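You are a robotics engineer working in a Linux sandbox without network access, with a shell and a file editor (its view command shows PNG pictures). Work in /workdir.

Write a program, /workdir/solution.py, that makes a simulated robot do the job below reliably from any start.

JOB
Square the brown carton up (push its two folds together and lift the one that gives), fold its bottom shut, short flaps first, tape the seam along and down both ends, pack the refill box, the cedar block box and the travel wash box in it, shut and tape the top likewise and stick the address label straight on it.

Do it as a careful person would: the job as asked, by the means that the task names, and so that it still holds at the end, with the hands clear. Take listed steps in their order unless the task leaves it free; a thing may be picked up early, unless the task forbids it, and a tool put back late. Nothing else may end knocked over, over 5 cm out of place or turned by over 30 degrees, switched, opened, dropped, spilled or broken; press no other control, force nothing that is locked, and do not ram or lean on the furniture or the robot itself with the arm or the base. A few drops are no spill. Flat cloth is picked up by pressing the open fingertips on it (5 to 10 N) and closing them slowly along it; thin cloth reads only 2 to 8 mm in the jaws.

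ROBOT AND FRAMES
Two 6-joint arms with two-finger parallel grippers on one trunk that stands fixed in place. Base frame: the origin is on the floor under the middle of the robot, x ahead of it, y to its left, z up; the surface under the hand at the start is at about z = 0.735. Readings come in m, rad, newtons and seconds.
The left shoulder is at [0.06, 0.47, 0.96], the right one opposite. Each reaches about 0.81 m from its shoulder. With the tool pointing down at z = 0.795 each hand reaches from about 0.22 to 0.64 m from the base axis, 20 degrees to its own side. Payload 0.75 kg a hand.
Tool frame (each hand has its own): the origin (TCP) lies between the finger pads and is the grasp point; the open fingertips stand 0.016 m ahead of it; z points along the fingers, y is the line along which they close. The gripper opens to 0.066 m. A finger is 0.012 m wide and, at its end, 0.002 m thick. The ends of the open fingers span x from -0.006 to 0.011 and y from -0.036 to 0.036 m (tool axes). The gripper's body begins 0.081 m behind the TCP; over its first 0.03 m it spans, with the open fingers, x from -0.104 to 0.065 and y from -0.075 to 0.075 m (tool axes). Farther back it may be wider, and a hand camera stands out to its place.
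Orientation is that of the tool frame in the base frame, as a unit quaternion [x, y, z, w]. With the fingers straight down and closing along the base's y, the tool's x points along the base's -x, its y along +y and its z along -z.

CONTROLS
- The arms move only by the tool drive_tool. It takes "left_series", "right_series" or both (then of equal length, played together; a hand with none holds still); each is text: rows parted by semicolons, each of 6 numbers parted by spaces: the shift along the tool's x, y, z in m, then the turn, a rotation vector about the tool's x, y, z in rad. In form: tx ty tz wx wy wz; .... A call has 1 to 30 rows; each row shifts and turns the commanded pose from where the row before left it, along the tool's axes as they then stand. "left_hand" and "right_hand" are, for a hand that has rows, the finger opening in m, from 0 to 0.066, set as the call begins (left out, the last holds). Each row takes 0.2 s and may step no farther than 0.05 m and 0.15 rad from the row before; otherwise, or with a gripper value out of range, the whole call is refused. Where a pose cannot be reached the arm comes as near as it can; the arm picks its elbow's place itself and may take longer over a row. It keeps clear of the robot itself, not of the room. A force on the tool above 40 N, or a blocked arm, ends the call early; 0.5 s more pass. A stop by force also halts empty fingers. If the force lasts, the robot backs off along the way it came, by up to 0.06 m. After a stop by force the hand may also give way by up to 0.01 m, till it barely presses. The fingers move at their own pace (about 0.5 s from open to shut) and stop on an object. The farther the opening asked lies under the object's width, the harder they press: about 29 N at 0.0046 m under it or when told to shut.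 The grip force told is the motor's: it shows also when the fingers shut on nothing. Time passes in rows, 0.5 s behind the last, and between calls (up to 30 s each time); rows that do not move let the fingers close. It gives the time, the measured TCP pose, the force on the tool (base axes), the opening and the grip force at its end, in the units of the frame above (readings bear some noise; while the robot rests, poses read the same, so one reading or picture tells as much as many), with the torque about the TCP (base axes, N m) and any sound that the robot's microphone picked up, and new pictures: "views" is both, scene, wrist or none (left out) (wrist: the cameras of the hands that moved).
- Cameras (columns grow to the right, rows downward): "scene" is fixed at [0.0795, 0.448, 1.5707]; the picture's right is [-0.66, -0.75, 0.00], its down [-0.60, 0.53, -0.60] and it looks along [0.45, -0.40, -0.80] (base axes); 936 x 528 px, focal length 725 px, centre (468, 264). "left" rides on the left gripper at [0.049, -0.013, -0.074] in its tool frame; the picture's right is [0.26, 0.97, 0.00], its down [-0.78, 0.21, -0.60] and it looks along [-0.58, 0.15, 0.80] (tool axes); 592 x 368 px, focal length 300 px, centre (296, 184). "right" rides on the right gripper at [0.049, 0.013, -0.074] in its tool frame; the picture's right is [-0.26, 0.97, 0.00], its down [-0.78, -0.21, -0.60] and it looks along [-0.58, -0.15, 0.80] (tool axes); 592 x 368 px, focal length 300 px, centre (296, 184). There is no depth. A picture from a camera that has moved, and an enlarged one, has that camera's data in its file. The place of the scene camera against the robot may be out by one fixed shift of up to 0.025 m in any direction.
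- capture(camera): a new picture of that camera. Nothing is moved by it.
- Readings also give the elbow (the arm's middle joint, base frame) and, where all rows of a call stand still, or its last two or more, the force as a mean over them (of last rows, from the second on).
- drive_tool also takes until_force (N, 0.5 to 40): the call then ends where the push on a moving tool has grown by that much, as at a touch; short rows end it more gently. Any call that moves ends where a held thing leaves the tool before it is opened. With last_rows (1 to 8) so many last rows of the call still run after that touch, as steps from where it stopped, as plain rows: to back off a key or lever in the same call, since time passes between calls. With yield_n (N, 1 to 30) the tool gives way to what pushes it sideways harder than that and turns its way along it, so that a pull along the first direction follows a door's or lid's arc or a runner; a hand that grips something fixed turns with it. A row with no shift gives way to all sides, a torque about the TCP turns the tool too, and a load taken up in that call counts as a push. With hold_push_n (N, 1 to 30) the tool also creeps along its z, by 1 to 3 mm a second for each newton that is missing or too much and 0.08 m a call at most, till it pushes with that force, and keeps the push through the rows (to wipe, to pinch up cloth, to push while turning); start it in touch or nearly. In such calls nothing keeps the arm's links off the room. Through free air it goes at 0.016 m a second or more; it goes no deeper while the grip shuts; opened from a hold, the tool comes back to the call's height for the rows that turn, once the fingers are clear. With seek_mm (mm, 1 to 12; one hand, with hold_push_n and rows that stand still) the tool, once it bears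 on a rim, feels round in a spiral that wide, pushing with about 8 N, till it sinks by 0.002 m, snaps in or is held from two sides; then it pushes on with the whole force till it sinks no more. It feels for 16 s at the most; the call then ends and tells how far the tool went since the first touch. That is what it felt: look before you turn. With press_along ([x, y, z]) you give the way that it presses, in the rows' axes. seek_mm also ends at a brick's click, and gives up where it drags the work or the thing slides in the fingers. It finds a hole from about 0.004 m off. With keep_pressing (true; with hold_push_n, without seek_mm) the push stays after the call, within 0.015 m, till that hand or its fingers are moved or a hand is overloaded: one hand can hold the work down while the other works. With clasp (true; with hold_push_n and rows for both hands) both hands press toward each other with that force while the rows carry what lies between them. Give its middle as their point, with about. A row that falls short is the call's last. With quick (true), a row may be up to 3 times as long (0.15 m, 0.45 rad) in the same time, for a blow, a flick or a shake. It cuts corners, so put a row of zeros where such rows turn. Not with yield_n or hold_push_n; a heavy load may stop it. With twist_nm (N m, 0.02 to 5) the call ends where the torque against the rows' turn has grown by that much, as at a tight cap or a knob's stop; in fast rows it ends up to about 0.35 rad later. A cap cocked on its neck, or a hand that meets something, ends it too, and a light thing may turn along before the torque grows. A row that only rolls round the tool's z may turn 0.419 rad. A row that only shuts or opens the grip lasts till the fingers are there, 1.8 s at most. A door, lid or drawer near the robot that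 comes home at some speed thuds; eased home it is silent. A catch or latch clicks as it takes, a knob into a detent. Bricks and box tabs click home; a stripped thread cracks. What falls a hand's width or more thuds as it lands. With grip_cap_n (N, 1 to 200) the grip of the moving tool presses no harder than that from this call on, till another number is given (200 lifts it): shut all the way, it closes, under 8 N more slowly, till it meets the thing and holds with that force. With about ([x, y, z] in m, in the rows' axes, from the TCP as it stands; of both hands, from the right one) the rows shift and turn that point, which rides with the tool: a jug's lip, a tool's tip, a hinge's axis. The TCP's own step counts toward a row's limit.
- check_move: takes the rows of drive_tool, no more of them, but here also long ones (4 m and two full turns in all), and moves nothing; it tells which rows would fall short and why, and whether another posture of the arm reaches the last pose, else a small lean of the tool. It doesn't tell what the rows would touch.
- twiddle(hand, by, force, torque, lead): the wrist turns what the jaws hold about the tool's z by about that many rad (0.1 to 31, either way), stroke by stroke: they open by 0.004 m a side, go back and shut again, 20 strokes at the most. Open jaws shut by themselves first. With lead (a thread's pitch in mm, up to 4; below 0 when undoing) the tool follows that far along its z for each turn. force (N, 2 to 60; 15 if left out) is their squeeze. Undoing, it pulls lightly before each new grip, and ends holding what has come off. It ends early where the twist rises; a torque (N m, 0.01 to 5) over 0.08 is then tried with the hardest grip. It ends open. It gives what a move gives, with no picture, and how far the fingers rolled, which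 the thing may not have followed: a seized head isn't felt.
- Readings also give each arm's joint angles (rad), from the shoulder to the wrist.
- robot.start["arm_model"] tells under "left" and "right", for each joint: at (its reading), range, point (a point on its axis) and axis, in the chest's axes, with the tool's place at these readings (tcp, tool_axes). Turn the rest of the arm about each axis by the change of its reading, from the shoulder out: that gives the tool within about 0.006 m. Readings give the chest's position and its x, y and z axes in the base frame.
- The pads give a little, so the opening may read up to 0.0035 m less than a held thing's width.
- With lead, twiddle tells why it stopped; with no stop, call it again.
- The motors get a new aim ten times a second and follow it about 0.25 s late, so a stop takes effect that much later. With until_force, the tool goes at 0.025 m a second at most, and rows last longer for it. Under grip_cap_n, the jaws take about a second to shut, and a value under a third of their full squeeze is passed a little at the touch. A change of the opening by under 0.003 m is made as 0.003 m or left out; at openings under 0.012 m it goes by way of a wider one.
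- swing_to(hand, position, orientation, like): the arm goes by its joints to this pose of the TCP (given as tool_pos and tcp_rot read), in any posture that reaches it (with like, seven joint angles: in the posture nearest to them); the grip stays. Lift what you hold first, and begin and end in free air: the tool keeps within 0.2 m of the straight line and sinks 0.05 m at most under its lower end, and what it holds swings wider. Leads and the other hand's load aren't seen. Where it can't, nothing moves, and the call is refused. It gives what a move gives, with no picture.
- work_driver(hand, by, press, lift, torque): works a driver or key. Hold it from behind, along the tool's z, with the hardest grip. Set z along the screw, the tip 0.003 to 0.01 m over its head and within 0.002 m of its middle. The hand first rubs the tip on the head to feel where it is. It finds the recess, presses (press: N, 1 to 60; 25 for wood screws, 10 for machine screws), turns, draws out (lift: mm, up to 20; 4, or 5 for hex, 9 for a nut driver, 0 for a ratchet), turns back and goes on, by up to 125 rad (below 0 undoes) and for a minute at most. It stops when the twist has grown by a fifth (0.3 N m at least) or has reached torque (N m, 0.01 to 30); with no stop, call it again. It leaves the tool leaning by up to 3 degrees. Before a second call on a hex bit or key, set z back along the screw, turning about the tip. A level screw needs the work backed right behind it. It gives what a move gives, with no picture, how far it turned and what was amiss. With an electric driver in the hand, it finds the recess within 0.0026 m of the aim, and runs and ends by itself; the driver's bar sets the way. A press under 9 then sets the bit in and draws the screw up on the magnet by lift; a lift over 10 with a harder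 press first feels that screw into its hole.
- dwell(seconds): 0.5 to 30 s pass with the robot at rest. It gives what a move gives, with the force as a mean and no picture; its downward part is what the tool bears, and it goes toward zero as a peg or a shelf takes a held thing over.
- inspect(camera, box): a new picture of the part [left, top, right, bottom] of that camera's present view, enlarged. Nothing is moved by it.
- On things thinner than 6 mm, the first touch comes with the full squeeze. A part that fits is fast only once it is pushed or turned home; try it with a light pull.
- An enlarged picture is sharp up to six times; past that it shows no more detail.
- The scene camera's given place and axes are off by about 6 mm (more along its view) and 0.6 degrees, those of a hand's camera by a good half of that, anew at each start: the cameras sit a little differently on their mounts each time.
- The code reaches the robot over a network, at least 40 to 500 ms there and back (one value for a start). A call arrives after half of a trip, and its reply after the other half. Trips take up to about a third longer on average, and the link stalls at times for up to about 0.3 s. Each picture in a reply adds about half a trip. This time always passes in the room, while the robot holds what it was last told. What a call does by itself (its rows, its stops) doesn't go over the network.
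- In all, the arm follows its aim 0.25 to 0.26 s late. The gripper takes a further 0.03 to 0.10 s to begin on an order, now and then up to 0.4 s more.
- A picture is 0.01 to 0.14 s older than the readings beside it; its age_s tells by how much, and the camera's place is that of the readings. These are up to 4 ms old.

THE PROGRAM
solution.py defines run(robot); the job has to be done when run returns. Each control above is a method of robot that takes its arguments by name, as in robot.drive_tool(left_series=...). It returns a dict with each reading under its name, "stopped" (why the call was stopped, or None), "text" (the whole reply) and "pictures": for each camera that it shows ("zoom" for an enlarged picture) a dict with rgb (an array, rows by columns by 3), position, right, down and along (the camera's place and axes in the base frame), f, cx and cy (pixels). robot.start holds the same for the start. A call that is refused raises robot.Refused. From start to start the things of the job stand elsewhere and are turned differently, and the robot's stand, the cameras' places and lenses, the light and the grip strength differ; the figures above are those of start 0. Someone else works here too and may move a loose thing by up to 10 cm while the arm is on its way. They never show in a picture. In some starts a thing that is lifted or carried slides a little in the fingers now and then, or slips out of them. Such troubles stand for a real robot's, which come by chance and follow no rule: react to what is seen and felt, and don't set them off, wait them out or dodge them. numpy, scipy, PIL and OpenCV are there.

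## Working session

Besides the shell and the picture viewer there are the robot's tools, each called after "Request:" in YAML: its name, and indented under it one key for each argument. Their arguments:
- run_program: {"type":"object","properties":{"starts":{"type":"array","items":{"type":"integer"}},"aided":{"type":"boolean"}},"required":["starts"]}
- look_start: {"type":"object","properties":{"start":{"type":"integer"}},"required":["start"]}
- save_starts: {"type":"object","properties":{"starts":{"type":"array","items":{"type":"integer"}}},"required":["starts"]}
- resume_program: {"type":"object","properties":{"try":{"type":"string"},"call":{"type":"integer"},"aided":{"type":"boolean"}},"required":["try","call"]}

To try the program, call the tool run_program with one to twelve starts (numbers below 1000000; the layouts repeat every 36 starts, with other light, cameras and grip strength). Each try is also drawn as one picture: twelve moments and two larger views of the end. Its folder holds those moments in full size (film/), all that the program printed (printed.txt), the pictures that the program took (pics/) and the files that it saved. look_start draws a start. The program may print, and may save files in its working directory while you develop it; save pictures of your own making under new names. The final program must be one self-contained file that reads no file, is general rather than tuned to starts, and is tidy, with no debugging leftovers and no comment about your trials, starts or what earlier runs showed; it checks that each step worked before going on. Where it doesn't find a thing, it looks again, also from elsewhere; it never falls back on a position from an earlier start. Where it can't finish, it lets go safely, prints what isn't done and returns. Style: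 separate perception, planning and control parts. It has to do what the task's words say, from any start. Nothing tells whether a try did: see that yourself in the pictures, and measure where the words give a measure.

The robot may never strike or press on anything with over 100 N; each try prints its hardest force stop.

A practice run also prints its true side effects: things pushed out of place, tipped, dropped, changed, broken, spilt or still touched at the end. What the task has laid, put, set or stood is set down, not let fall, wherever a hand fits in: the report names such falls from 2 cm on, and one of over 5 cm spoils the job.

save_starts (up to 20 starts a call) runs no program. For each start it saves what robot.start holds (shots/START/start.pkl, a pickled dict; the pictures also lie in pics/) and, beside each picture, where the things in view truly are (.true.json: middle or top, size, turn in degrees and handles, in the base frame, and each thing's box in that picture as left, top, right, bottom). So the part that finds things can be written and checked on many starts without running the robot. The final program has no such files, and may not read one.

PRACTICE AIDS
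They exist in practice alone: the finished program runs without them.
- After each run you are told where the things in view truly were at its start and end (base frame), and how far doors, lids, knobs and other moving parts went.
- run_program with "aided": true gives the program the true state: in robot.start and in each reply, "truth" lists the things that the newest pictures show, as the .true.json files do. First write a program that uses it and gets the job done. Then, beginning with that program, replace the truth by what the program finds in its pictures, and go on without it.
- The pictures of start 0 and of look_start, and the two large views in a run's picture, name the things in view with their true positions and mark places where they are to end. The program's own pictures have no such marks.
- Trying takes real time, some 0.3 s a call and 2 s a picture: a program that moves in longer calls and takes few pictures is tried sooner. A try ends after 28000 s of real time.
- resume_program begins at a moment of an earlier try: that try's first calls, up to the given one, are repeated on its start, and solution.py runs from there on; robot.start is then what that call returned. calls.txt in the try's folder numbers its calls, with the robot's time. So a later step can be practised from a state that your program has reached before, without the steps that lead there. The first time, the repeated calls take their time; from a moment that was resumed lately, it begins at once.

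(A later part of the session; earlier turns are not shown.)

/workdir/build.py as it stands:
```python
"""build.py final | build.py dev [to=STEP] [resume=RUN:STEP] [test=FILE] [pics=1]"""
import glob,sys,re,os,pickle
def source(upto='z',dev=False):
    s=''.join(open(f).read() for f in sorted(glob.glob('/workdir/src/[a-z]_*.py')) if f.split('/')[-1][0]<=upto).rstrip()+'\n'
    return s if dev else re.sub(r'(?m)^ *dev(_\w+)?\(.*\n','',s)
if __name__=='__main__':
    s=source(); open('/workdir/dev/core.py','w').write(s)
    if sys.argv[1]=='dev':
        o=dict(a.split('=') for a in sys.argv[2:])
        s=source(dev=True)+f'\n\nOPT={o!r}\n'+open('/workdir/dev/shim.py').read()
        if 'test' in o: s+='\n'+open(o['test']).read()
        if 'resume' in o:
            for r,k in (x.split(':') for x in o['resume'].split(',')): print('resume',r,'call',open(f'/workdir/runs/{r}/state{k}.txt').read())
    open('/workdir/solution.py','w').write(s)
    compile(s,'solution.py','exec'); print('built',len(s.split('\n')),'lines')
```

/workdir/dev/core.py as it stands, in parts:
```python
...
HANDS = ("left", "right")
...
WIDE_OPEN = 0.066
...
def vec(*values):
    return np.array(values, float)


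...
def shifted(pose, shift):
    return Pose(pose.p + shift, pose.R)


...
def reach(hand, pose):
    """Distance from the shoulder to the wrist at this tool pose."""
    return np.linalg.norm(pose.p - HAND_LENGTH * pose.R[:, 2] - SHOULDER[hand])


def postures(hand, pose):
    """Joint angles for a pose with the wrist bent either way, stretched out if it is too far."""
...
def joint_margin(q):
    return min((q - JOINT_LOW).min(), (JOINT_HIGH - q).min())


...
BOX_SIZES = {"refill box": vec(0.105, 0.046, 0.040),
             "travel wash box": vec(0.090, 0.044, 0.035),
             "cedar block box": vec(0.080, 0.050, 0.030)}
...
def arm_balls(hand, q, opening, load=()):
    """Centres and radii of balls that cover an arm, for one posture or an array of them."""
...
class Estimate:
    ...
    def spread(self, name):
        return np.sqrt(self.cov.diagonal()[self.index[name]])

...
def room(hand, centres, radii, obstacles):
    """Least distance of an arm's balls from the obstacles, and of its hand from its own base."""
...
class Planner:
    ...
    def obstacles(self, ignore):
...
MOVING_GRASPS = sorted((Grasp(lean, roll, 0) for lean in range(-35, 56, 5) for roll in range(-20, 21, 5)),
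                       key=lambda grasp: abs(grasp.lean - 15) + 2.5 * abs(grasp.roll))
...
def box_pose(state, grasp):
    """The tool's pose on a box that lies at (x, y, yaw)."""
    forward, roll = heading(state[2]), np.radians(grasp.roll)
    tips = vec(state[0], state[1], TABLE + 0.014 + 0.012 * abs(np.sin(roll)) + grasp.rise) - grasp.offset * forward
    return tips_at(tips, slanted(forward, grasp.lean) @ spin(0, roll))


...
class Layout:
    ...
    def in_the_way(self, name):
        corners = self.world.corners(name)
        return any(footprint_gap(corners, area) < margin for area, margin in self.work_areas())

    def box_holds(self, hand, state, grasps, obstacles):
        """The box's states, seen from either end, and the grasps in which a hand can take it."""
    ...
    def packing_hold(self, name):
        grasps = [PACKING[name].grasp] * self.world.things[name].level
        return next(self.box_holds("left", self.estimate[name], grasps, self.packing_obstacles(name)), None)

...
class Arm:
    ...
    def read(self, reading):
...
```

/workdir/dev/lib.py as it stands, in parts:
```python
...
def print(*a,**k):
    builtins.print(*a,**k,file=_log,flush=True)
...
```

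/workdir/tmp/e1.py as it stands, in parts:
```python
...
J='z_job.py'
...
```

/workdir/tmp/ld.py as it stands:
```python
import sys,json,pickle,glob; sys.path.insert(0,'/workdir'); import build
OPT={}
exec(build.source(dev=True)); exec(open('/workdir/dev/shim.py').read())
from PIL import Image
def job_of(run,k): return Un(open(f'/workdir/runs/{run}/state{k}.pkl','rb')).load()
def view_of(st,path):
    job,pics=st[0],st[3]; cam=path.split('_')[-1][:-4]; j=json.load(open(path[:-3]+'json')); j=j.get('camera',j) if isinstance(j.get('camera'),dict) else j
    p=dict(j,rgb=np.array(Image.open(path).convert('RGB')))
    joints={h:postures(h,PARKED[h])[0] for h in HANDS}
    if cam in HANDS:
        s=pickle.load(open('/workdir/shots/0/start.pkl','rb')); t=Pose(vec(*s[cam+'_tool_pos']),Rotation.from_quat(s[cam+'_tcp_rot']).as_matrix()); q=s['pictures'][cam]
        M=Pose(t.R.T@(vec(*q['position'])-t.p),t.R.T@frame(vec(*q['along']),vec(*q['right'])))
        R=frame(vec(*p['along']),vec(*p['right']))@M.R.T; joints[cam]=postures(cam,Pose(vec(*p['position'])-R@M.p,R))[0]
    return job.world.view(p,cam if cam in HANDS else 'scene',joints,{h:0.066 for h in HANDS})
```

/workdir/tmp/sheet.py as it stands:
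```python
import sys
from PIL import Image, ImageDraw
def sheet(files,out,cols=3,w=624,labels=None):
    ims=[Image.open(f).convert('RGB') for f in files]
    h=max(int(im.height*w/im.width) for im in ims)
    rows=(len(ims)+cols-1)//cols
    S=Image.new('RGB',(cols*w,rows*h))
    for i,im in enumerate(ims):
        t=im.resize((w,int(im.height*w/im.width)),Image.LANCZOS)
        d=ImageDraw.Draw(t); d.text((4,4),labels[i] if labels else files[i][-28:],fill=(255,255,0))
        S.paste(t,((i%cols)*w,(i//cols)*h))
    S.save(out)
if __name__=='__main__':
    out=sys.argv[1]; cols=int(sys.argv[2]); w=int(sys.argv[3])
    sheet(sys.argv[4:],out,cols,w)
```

View /workdir/tmp/v1.png

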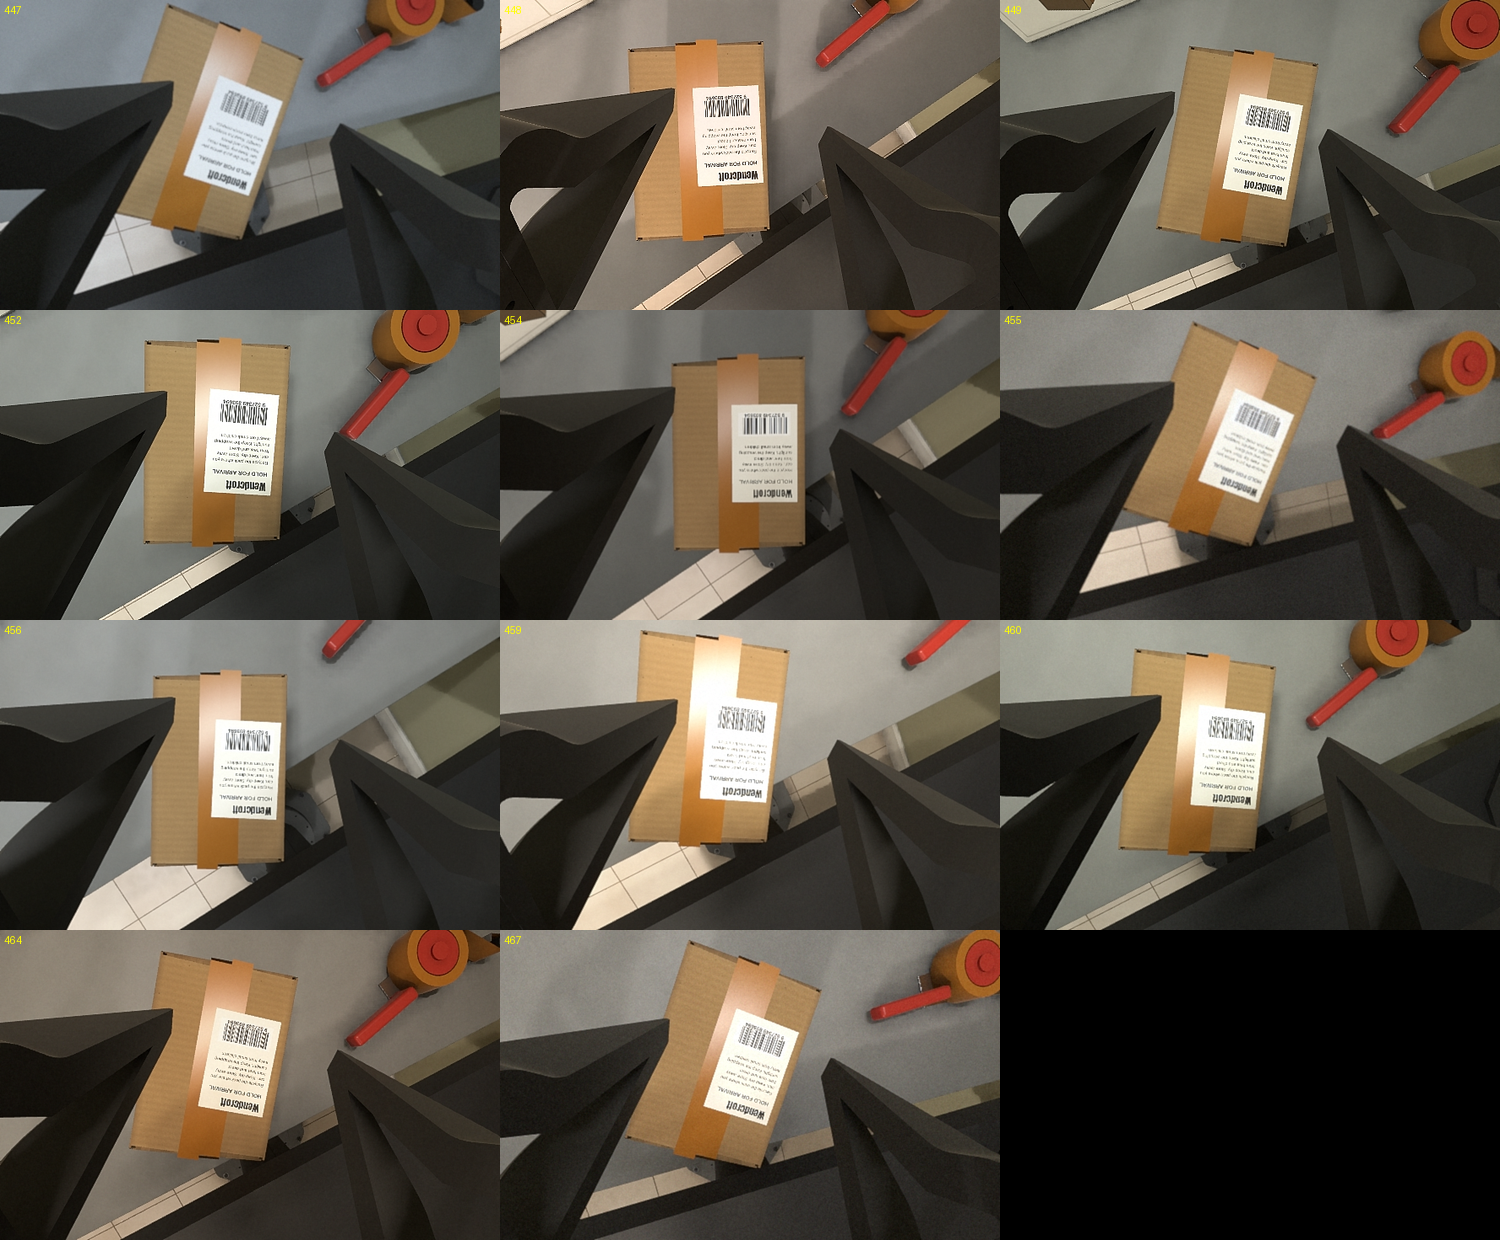

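View /workdir/tmp/v2.png

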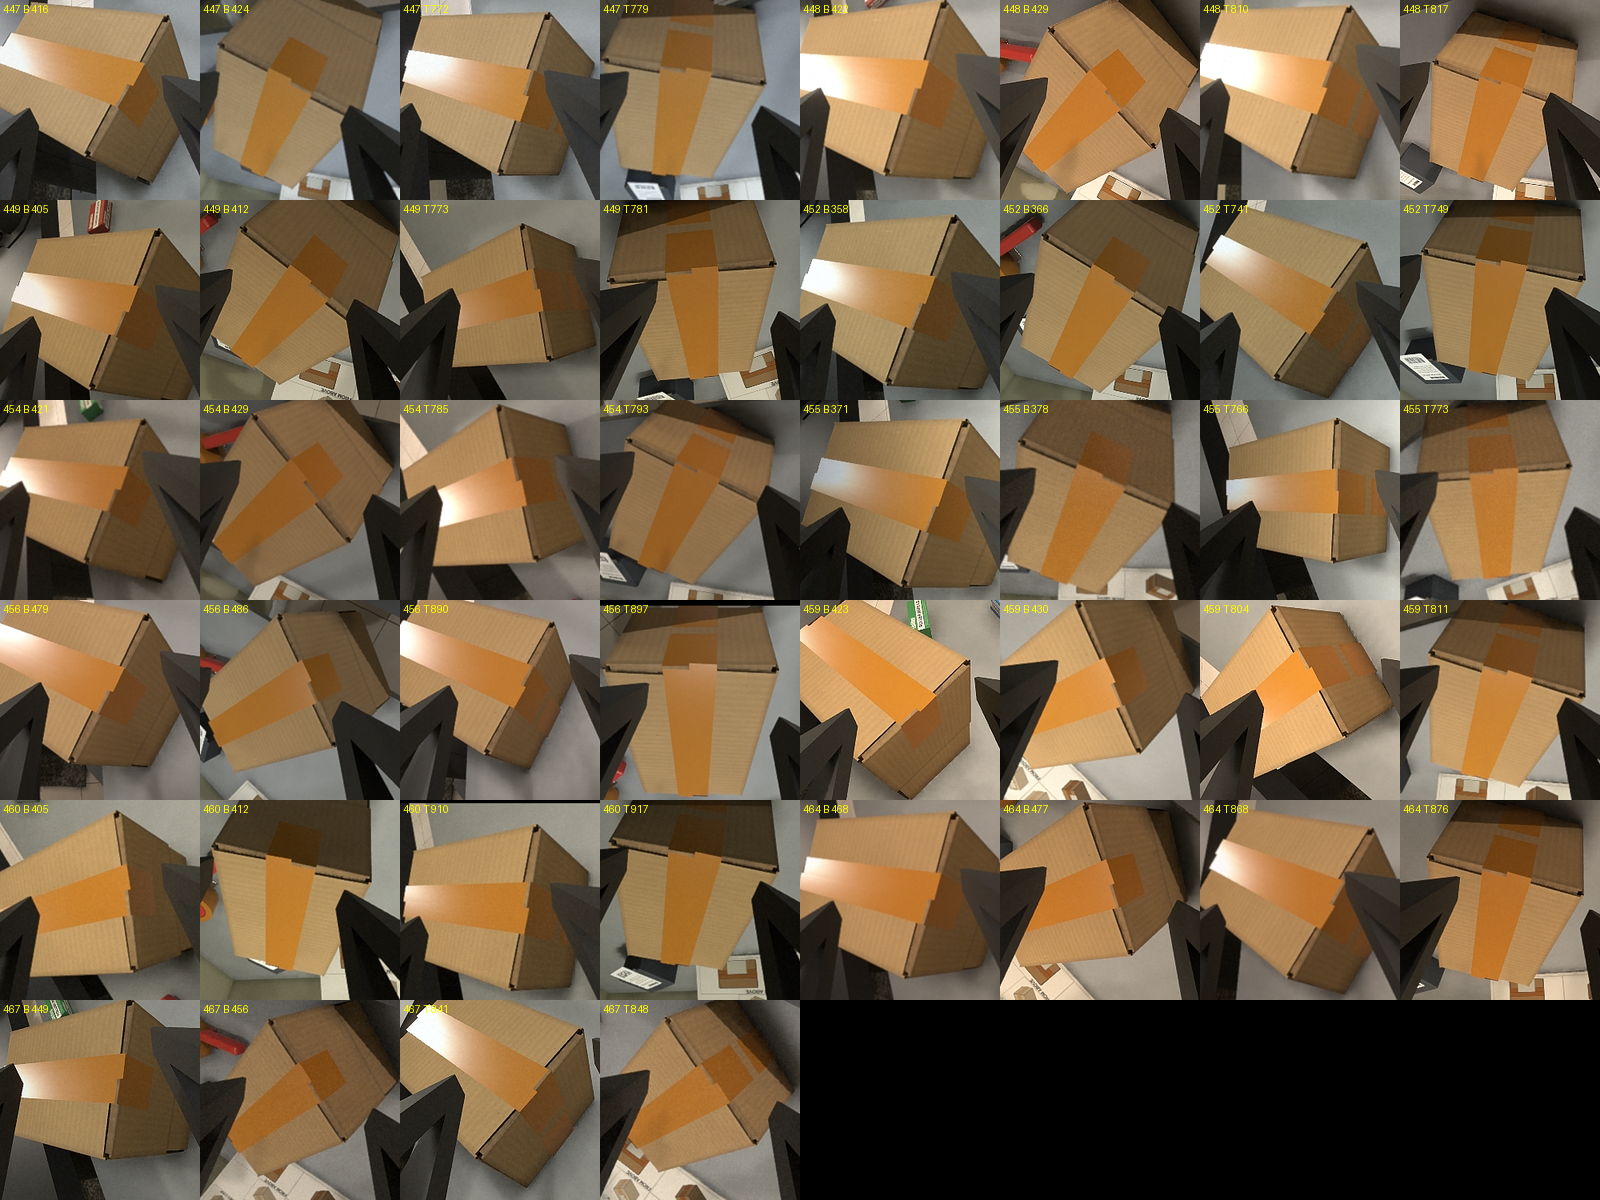

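View /workdir/tmp/v3.png

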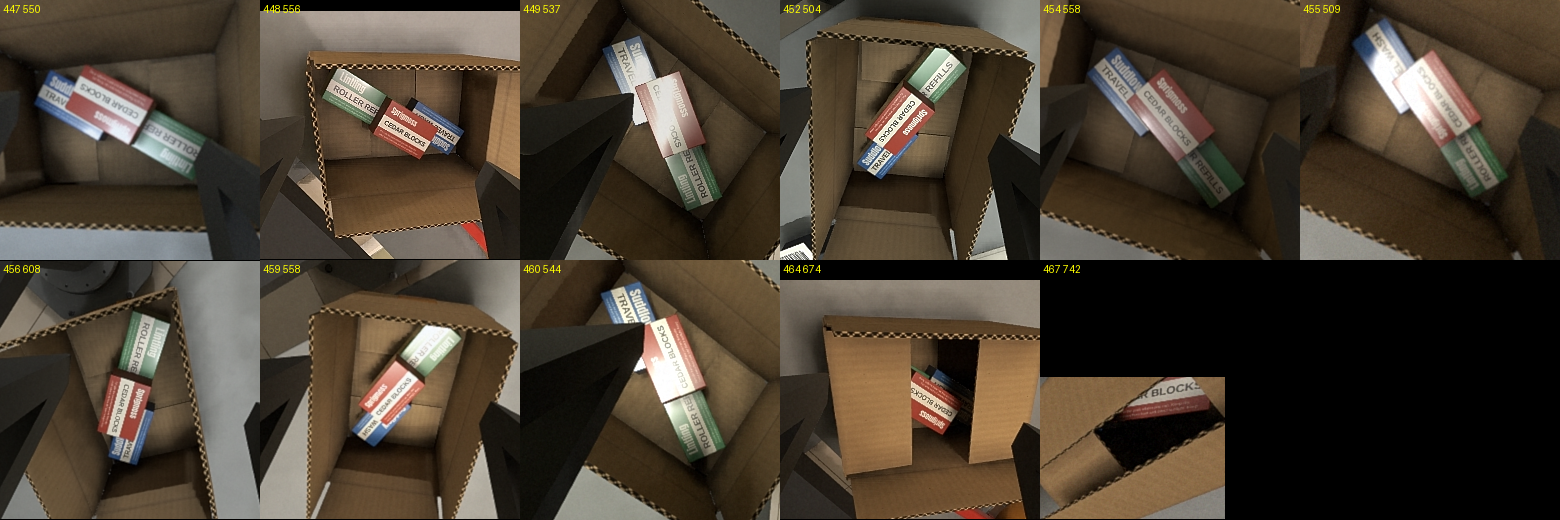

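```bash
cd /workdir && cat tmp/inside2.py; python3 tmp/inside2.py 104 464:590:630 467:560:610; python3 build.py dev to=1 tries=1
```

```text
import sys,glob,os,json,numpy as np
from PIL import Image,ImageDraw
num=lambda f:int(os.path.basename(f).split('_')[0])
rows=[]
for a in sys.argv[2:]:
    s,lo,hi=a.split(':'); row=[]
    for f in sorted(glob.glob(f'/workdir/runs/{sys.argv[1]}_start{s}/pics/*_left.json'),key=num):
        if not int(lo)<=num(f)<=int(hi): continue
        j=json.load(open(f)); j=j.get('camera',j) if isinstance(j.get('camera'),dict) else j
        v=np.array([.355,0,.80])-j['position']; d=np.linalg.norm(v)
        if -v[2]/d<0.9: continue
        z=v@j['along']; u=j['cx']+j['f']*(v@j['right'])/z; w=j['cy']+j['f']*(v@j['down'])/z
        im=Image.open(f[:-4]+'png').convert('RGB').crop((int(u-100),int(w-100),int(u+100),int(w+100))).resize((150,150),Image.LANCZOS)
        ImageDraw.Draw(im).text((3,3),f'{s} {num(f)}',fill=(255,255,0)); row.append(im)
    rows.append(row[:11])
S=Image.new('RGB',(150*11,150*len(rows)))
for i,row in enumerate(rows):
    for k,im in enumerate(row): S.paste(im,(150*k,150*i))
S.save('/workdir/tmp/s1.png')
built 3183 lines
```

View /workdir/tmp/s1.png

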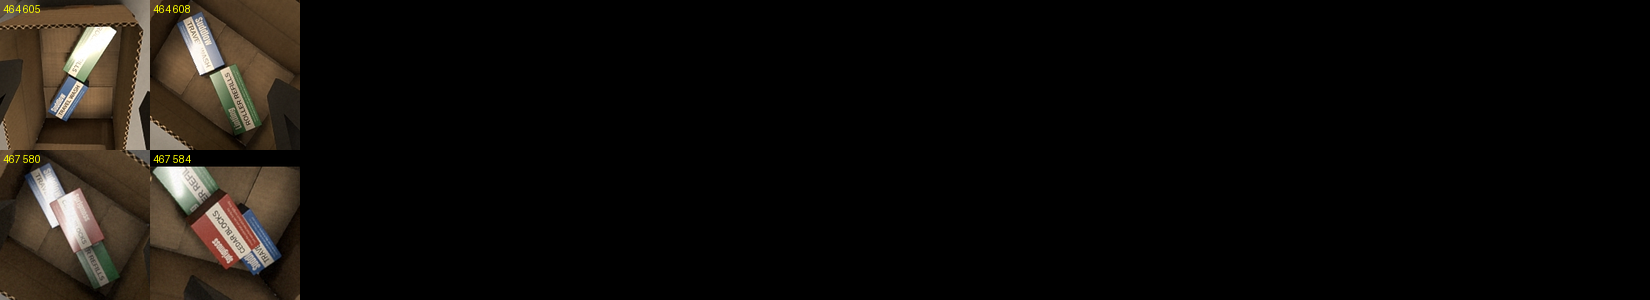

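Request:
run_program:
  starts: [458]
  aided: true

```text
start 458: the program ran to its end; ended at 112 s after 58 calls; force stops 0; side effects: none; picture: runs/105_start458/film.png
truly, at the start (base frame, m): brown carton middle [0.435, 0.12, 0.737], turned -90.0 degrees; refill box middle [0.344, 0.383, 0.755], turned -164.0 degrees; brown carton inside top [0.375, 0.12, 0.813], turned -90.0 degrees; cedar block box middle [0.652, 0.31, 0.75], turned 152.0 degrees; travel wash box middle [0.649, 0.154, 0.752], turned -96.0 degrees; address label middle [0.565, -0.275, 0.81], turned -90.0 degrees; brown carton back bottom flap middle [0.331, -0.03, 0.746], turned to 0.0 degrees (shut 90.0, open 0.0); brown carton back wall middle [0.435, -0.03, 0.746], turned to 178.0 degrees (shut 90.0, open 0.0); brown carton left wall middle [0.435, 0.155, 0.743], turned to 2.0 degrees (shut 90.0, open 0.0); brown carton left bottom flap middle [0.335, 0.155, 0.743], turned to 0.0 degrees (shut 90.0, open 0.0); brown carton left top flap middle [0.535, 0.155, 0.743], turned to 0.0 degrees (shut 90.0, open 0.0); brown carton front bottom flap middle [0.331, 0.12, 0.737], turned to 0.0 degrees (shut 90.0, open 0.0); brown carton back top flap middle [0.539, -0.03, 0.746], turned to 0.0 degrees (shut 90.0, open 0.0); brown carton front top flap middle [0.539, 0.12, 0.737], turned to 0.0 degrees (shut 90.0, open 0.0); red tape gun middle [0.383, -0.316, 0.764], turned -70.0 degrees; label feeder middle [0.591, -0.275, 0.772], turned -90.0 degrees
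truly, at the end (base frame, m): brown carton middle [0.435, 0.12, 0.737], turned -90.0 degrees; refill box middle [0.344, 0.383, 0.755], turned -164.0 degrees; brown carton inside top [0.375, 0.12, 0.813], turned -90.0 degrees; cedar block box middle [0.652, 0.31, 0.75], turned 152.0 degrees; travel wash box middle [0.649, 0.154, 0.752], turned -96.0 degrees; address label middle [0.565, -0.275, 0.81], turned -90.0 degrees; red tape gun middle [0.37, -0.315, 0.764], turned -64.0 degrees
truly, parts that move: brown carton back bottom flap turns from 90 (shut) to 0 (open) degrees: 0 at the start, 0 to 0 on the way, 0 at the end; brown carton back wall turns from 90 (shut) to 0 (open) degrees: 178 at the start, 178 to 178 on the way, 178 at the end; brown carton left wall turns from 90 (shut) to 0 (open) degrees: 2 at the start, 2 to 2 on the way, 2 at the end; brown carton left bottom flap turns from 90 (shut) to 0 (open) degrees: 0 at the start, 0 to 0 on the way, 0 at the end; brown carton left top flap turns from 90 (shut) to 0 (open) degrees: 0 at the start, 0 to 0 on the way, 0 at the end; brown carton front bottom flap turns from 90 (shut) to 0 (open) degrees: 0 at the start, 0 to 0 on the way, 0 at the end; brown carton back top flap turns from 90 (shut) to 0 (open) degrees: 0 at the start, 0 to 0 on the way, 0 at the end; brown carton front top flap turns from 90 (shut) to 0 (open) degrees: 0 at the start, 0 to 0 on the way, 0 at the end
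Setback: there is no way to move the travel wash box.
TROUBLE step 1 call 54 there is no way to move the travel wash box
FAILED 1 make room for the carton there is no way to move the travel wash box
```

```bash
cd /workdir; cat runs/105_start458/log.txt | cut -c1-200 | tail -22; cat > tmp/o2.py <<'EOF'
exec(open('/workdir/tmp/ld.py').read())
import time
SPY=None
st=job_of('105_start458','T58'); J=st[0]; L=J.layout
for n in sorted(J.world.known): print(n,J.estimate[n],J.estimate.spread(n))
print({k:(v.get('centre'),v.get('yaw')) for k,v in st[2].items() if 'leaf' in k})
for name in BOX_SIZES:
    print(name,L.in_the_way(name),L.packing_hold(name))
    ob=J.planner.obstacles([name])
    for hand in HANDS:
        holds=list(L.box_holds(hand,J.estimate[name],MOVING_GRASPS,ob)); print(hand,len(holds),[(round(e[2],2),tuple(g)[:2]) for e,g in holds[:12]])
name='travel wash box'; ob=J.planner.obstacles([name])
for g in MOVING_GRASPS:
    for half in (0,np.pi):
        end=J.estimate[name]+vec(0,0,half); r=[]
        for lift in (0,.06):
            p=shifted(box_pose(end,g),lift*Z); q=postures('left',p)[0]
            r.append((reach('left',p),joint_margin(q),q[4],room('left',*arm_balls('left',q,WIDE_OPEN),ob)))
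        r=np.array(r); m=(0.593-r[:,0].max(),r[:,1].min()-.1,r[:,2].min()-.25,r[:,3].min()-.003)
        if m[0]>-0.02 and m[3]>-0.02: print(tuple(g)[:2],half>0,np.round(m,3))
EOF
python3 tmp/o2.py 2>&1 | head -90
```

```text
28   see l fla 0.89(0 5 1) gun 0.93(6 5 1) lab 1.00(5 6 1) tra? 0.29
31   see l fla 0.99(0 5 1) tra?* 0.55 ced? 0.77
34   see l fla 0.91(0 5 1) gun 0.90(6 4 1) lab 1.00(5 6 1) tra?* 0.57
36   see s fla? 0.78 gun 0.91(5 4 1) lab 1.00(5 6 1) ref 0.81(-7 5 2) tra? 0.00 ced?* 0.75
36   see r gun* 0.56(6 5 1)
36   see r none ['flat carton']
36   see r gun 0.89(6 4 1) ced? 0.44
36   see r gun?* 0.49
36   see r tra?* 0.54
36   see l ref 0.87(-6 5 1) ced?* 0.89
36   see l tra 0.64(22 8 -0) ced?** 0.44
36   see l none ['refill box']
36   see l tra** 0.62(20 -6 -7) ced 0.77(-4 9 1)
36   see l tra** 0.62(18 7 0)
36   see s fla 0.79(0 5 1) ced? 0.53
=== 0 find the things done: call 36 t 70 cpu 23
39   see r gun 0.78(9 6 1)
44 gun 21.9 [0.7 -0.3 -0.1] 
53   see r gun* 0.57(10 3 1)
TROUBLE 54 step 1 there is no way to move the travel wash box ['make_room', 'move_box', 'box_move']
58   after C[0.435, 0.12, 0.737] y-90 t0 []
FAILED 1 make room for the carton there is no way to move the travel wash box
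cedar block box [ 0.6481  0.3197 -0.4685] [0.0035 0.0032 0.0228]
flat carton [ 0.4353  0.1256 -1.5573] [0.0014 0.0013 0.0028]
gun [ 0.3803 -0.3124 -1.0975] [0.0024 0.0026 0.0105]
label [ 0.5702 -0.268   0.0121] [0.0014 0.0015 0.0064]
leaflet [ 0.8159  0.0562 -1.5528] [0.0015 0.0021 0.0047]
refill box [0.3375 0.3885 0.3012] [0.0021 0.0014 0.0111]
travel wash box [ 0.6676  0.1609 -1.6723] [0.004  0.0031 0.029 ]
{}
refill box False (array([0.3375, 0.3885, 0.3012]), Grasp(lean=-5, roll=0, offset=-0.025, rise=0))
left 228 [(np.float64(3.44), (15, 0)), (np.float64(0.3), (10, 0)), (np.float64(3.44), (10, 0)), (np.float64(0.3), (20, 0)), (np.float64(3.44), (20, 0)), (np.float64(0.3), (5, 0)), (np.float64(3.44), (5, 0)), (np.float64(0.3), (25, 0)), (np.float64(3.44), (25, 0)), (np.float64(0.3), (15, -5)), (np.float64(3.44), (15, -5)), (np.float64(3.44), (15, 5))]
right 0 []
travel wash box False None
left 0 []
right 0 []
cedar block box False (array([ 0.6481,  0.3197, -0.4685]), Grasp(lean=15, roll=0, offset=0, rise=0))
left 112 [(np.float64(-0.47), (15, 0)), (np.float64(-0.47), (10, 0)), (np.float64(-0.47), (20, 0)), (np.float64(-0.47), (25, 0)), (np.float64(-0.47), (15, -5)), (np.float64(-0.47), (15, 5)), (np.float64(-0.47), (30, 0)), (np.float64(-0.47), (10, -5)), (np.float64(-0.47), (10, 5)), (np.float64(-0.47), (20, -5)), (np.float64(-0.47), (20, 5)), (np.float64(-0.47), (35, 0))]
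right 0 []
(20, -15) False [-0.015 -0.254  0.932  0.003]
(35, -10) False [-0.019 -0.295  0.971  0.005]
(25, -15) False [-0.009 -0.163  0.81   0.003]
(15, -20) False [-0.003 -0.079  0.693  0.001]
(40, -10) False [-0.017 -0.313  0.96   0.004]
(30, -15) False [-0.005 -0.135  0.757  0.003]
(10, -20) False [-0.01  -0.13   0.783  0.001]
(20, -20) False [ 0.002 -0.049  0.628  0.001]
(45, -10) False [-0.016 -0.334  0.955 -0.001]
(35, -15) False [-0.002 -0.125  0.727  0.003]
(5, -20) False [-0.016 -0.246  0.942  0.001]
(25, -20) False [ 0.007 -0.031  0.58   0.001]
(50, -10) False [-0.015 -0.357  0.954 -0.01 ]
(40, -15) False [ 0.    -0.127  0.714  0.003]
(30, -20) False [ 0.012 -0.023  0.55   0.001]
(55, -10) False [-0.016 -0.381  0.958 -0.018]
(45, -15) False [ 0.002 -0.139  0.717  0.001]
(-5, 20) True [-0.016 -0.246  0.942  0.002]
(35, -20) False [ 0.015 -0.023  0.537  0.001]
(-20, 15) True [-0.015 -0.254  0.932  0.005]
(50, -15) False [ 0.002 -0.158  0.731 -0.008]
(-35, 10) True [-0.019 -0.295  0.971  0.007]
(-10, 20) True [-0.01  -0.13   0.783  0.002]
(40, -20) False [ 0.017 -0.031  0.539  0.001]
(-25, 15) True [-0.009 -0.163  0.81   0.005]
(55, -15) False [ 0.002 -0.186  0.756 -0.015]
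(-15, 20) True [-0.003 -0.079  0.693  0.002]
(45, -20) False [ 0.018 -0.046  0.554  0.002]
(-30, 15) True [-0.005 -0.135  0.757  0.005]
(-20, 20) True [ 0.002 -0.049  0.628  0.003]
(50, -20) False [ 0.019 -0.066  0.581 -0.004]
(-35, 15) True [-0.002 -0.125  0.727  0.005]
(-25, 20) True [ 0.007 -0.031  0.58   0.003]
(55, -20) False [ 0.018 -0.093  0.618 -0.01 ]
(-30, 20) True [ 0.012 -0.023  0.55   0.003]
(-35, 20) True [ 0.015 -0.023  0.537  0.004]
```

```bash
cd /workdir && ls runs/105_start458/fits | tr '\n' ' '; ls runs/105_start458/pics | grep png | tr '\n' ' '; head -12 runs/105_start458/log.txt | cut -c1-200; python3 tmp/sheet.py tmp/s1.png 2 780 runs/105_start458/fits/0028_left.jpg runs/105_start458/fits/0031_left.jpg runs/105_start458/fits/0034_left.jpg runs/105_start458/fits/0036_left.jpg runs/105_start458/fits/0036_scene.jpg
```

```text
0000_scene.jpg 0006_right.jpg 0009_right.jpg 0012_right.jpg 0015_right.jpg 0018_right.jpg 0022_left.jpg 0025_left.jpg 0028_left.jpg 0031_left.jpg 0034_left.jpg 0036_left.jpg 0036_right.jpg 0036_scene.jpg 0039_right.jpg 0053_right.jpg 000_left.png 000_right.png 000_scene.png 008_right.png 011_right.png 015_right.png 019_right.png 023_right.png 028_left.png 032_left.png 036_left.png 040_left.png 044_left.png 047_scene.png 051_right.png 068_right.png 074_scene.png 0   see s fla 0.86(-9 18 -0) lea 1.00 gun? 0.00 lab 1.00(-10 19 0) ref 0.88(-12 19 0) tra?* 0.68 ced? 0.77
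6   see r lea 0.86 gun?* 0.56 lab 1.00(5 3 0) ced? 0.32
9   see r lea 0.83 gun? 0.69 lab 1.00(7 4 0)
12   see r fla 0.99(4 3 0) gun? 0.89 lab 1.00(8 3 0) ced?* 0.56
15   see r lea 0.90 gun? 0.29 lab 1.00(7 3 0)
18   see r fla 0.97(4 3 0) gun? 0.65 lab 1.00(7 4 0) tra?* 0.54
22   see l fla 0.95(1 5 1) ref? 0.79 ced?* 0.90
25   see l fla 0.98(0 5 1) lea 0.83 tra? 0.61 ced?** 0.49
28   see l fla 0.89(0 5 1) gun 0.93(6 5 1) lab 1.00(5 6 1) tra? 0.29
31   see l fla 0.99(0 5 1) tra?* 0.55 ced? 0.77
34   see l fla 0.91(0 5 1) gun 0.90(6 4 1) lab 1.00(5 6 1) tra?* 0.57
36   see s fla? 0.78 gun 0.91(5 4 1) lab 1.00(5 6 1) ref 0.81(-7 5 2) tra? 0.00 ced?* 0.75
```

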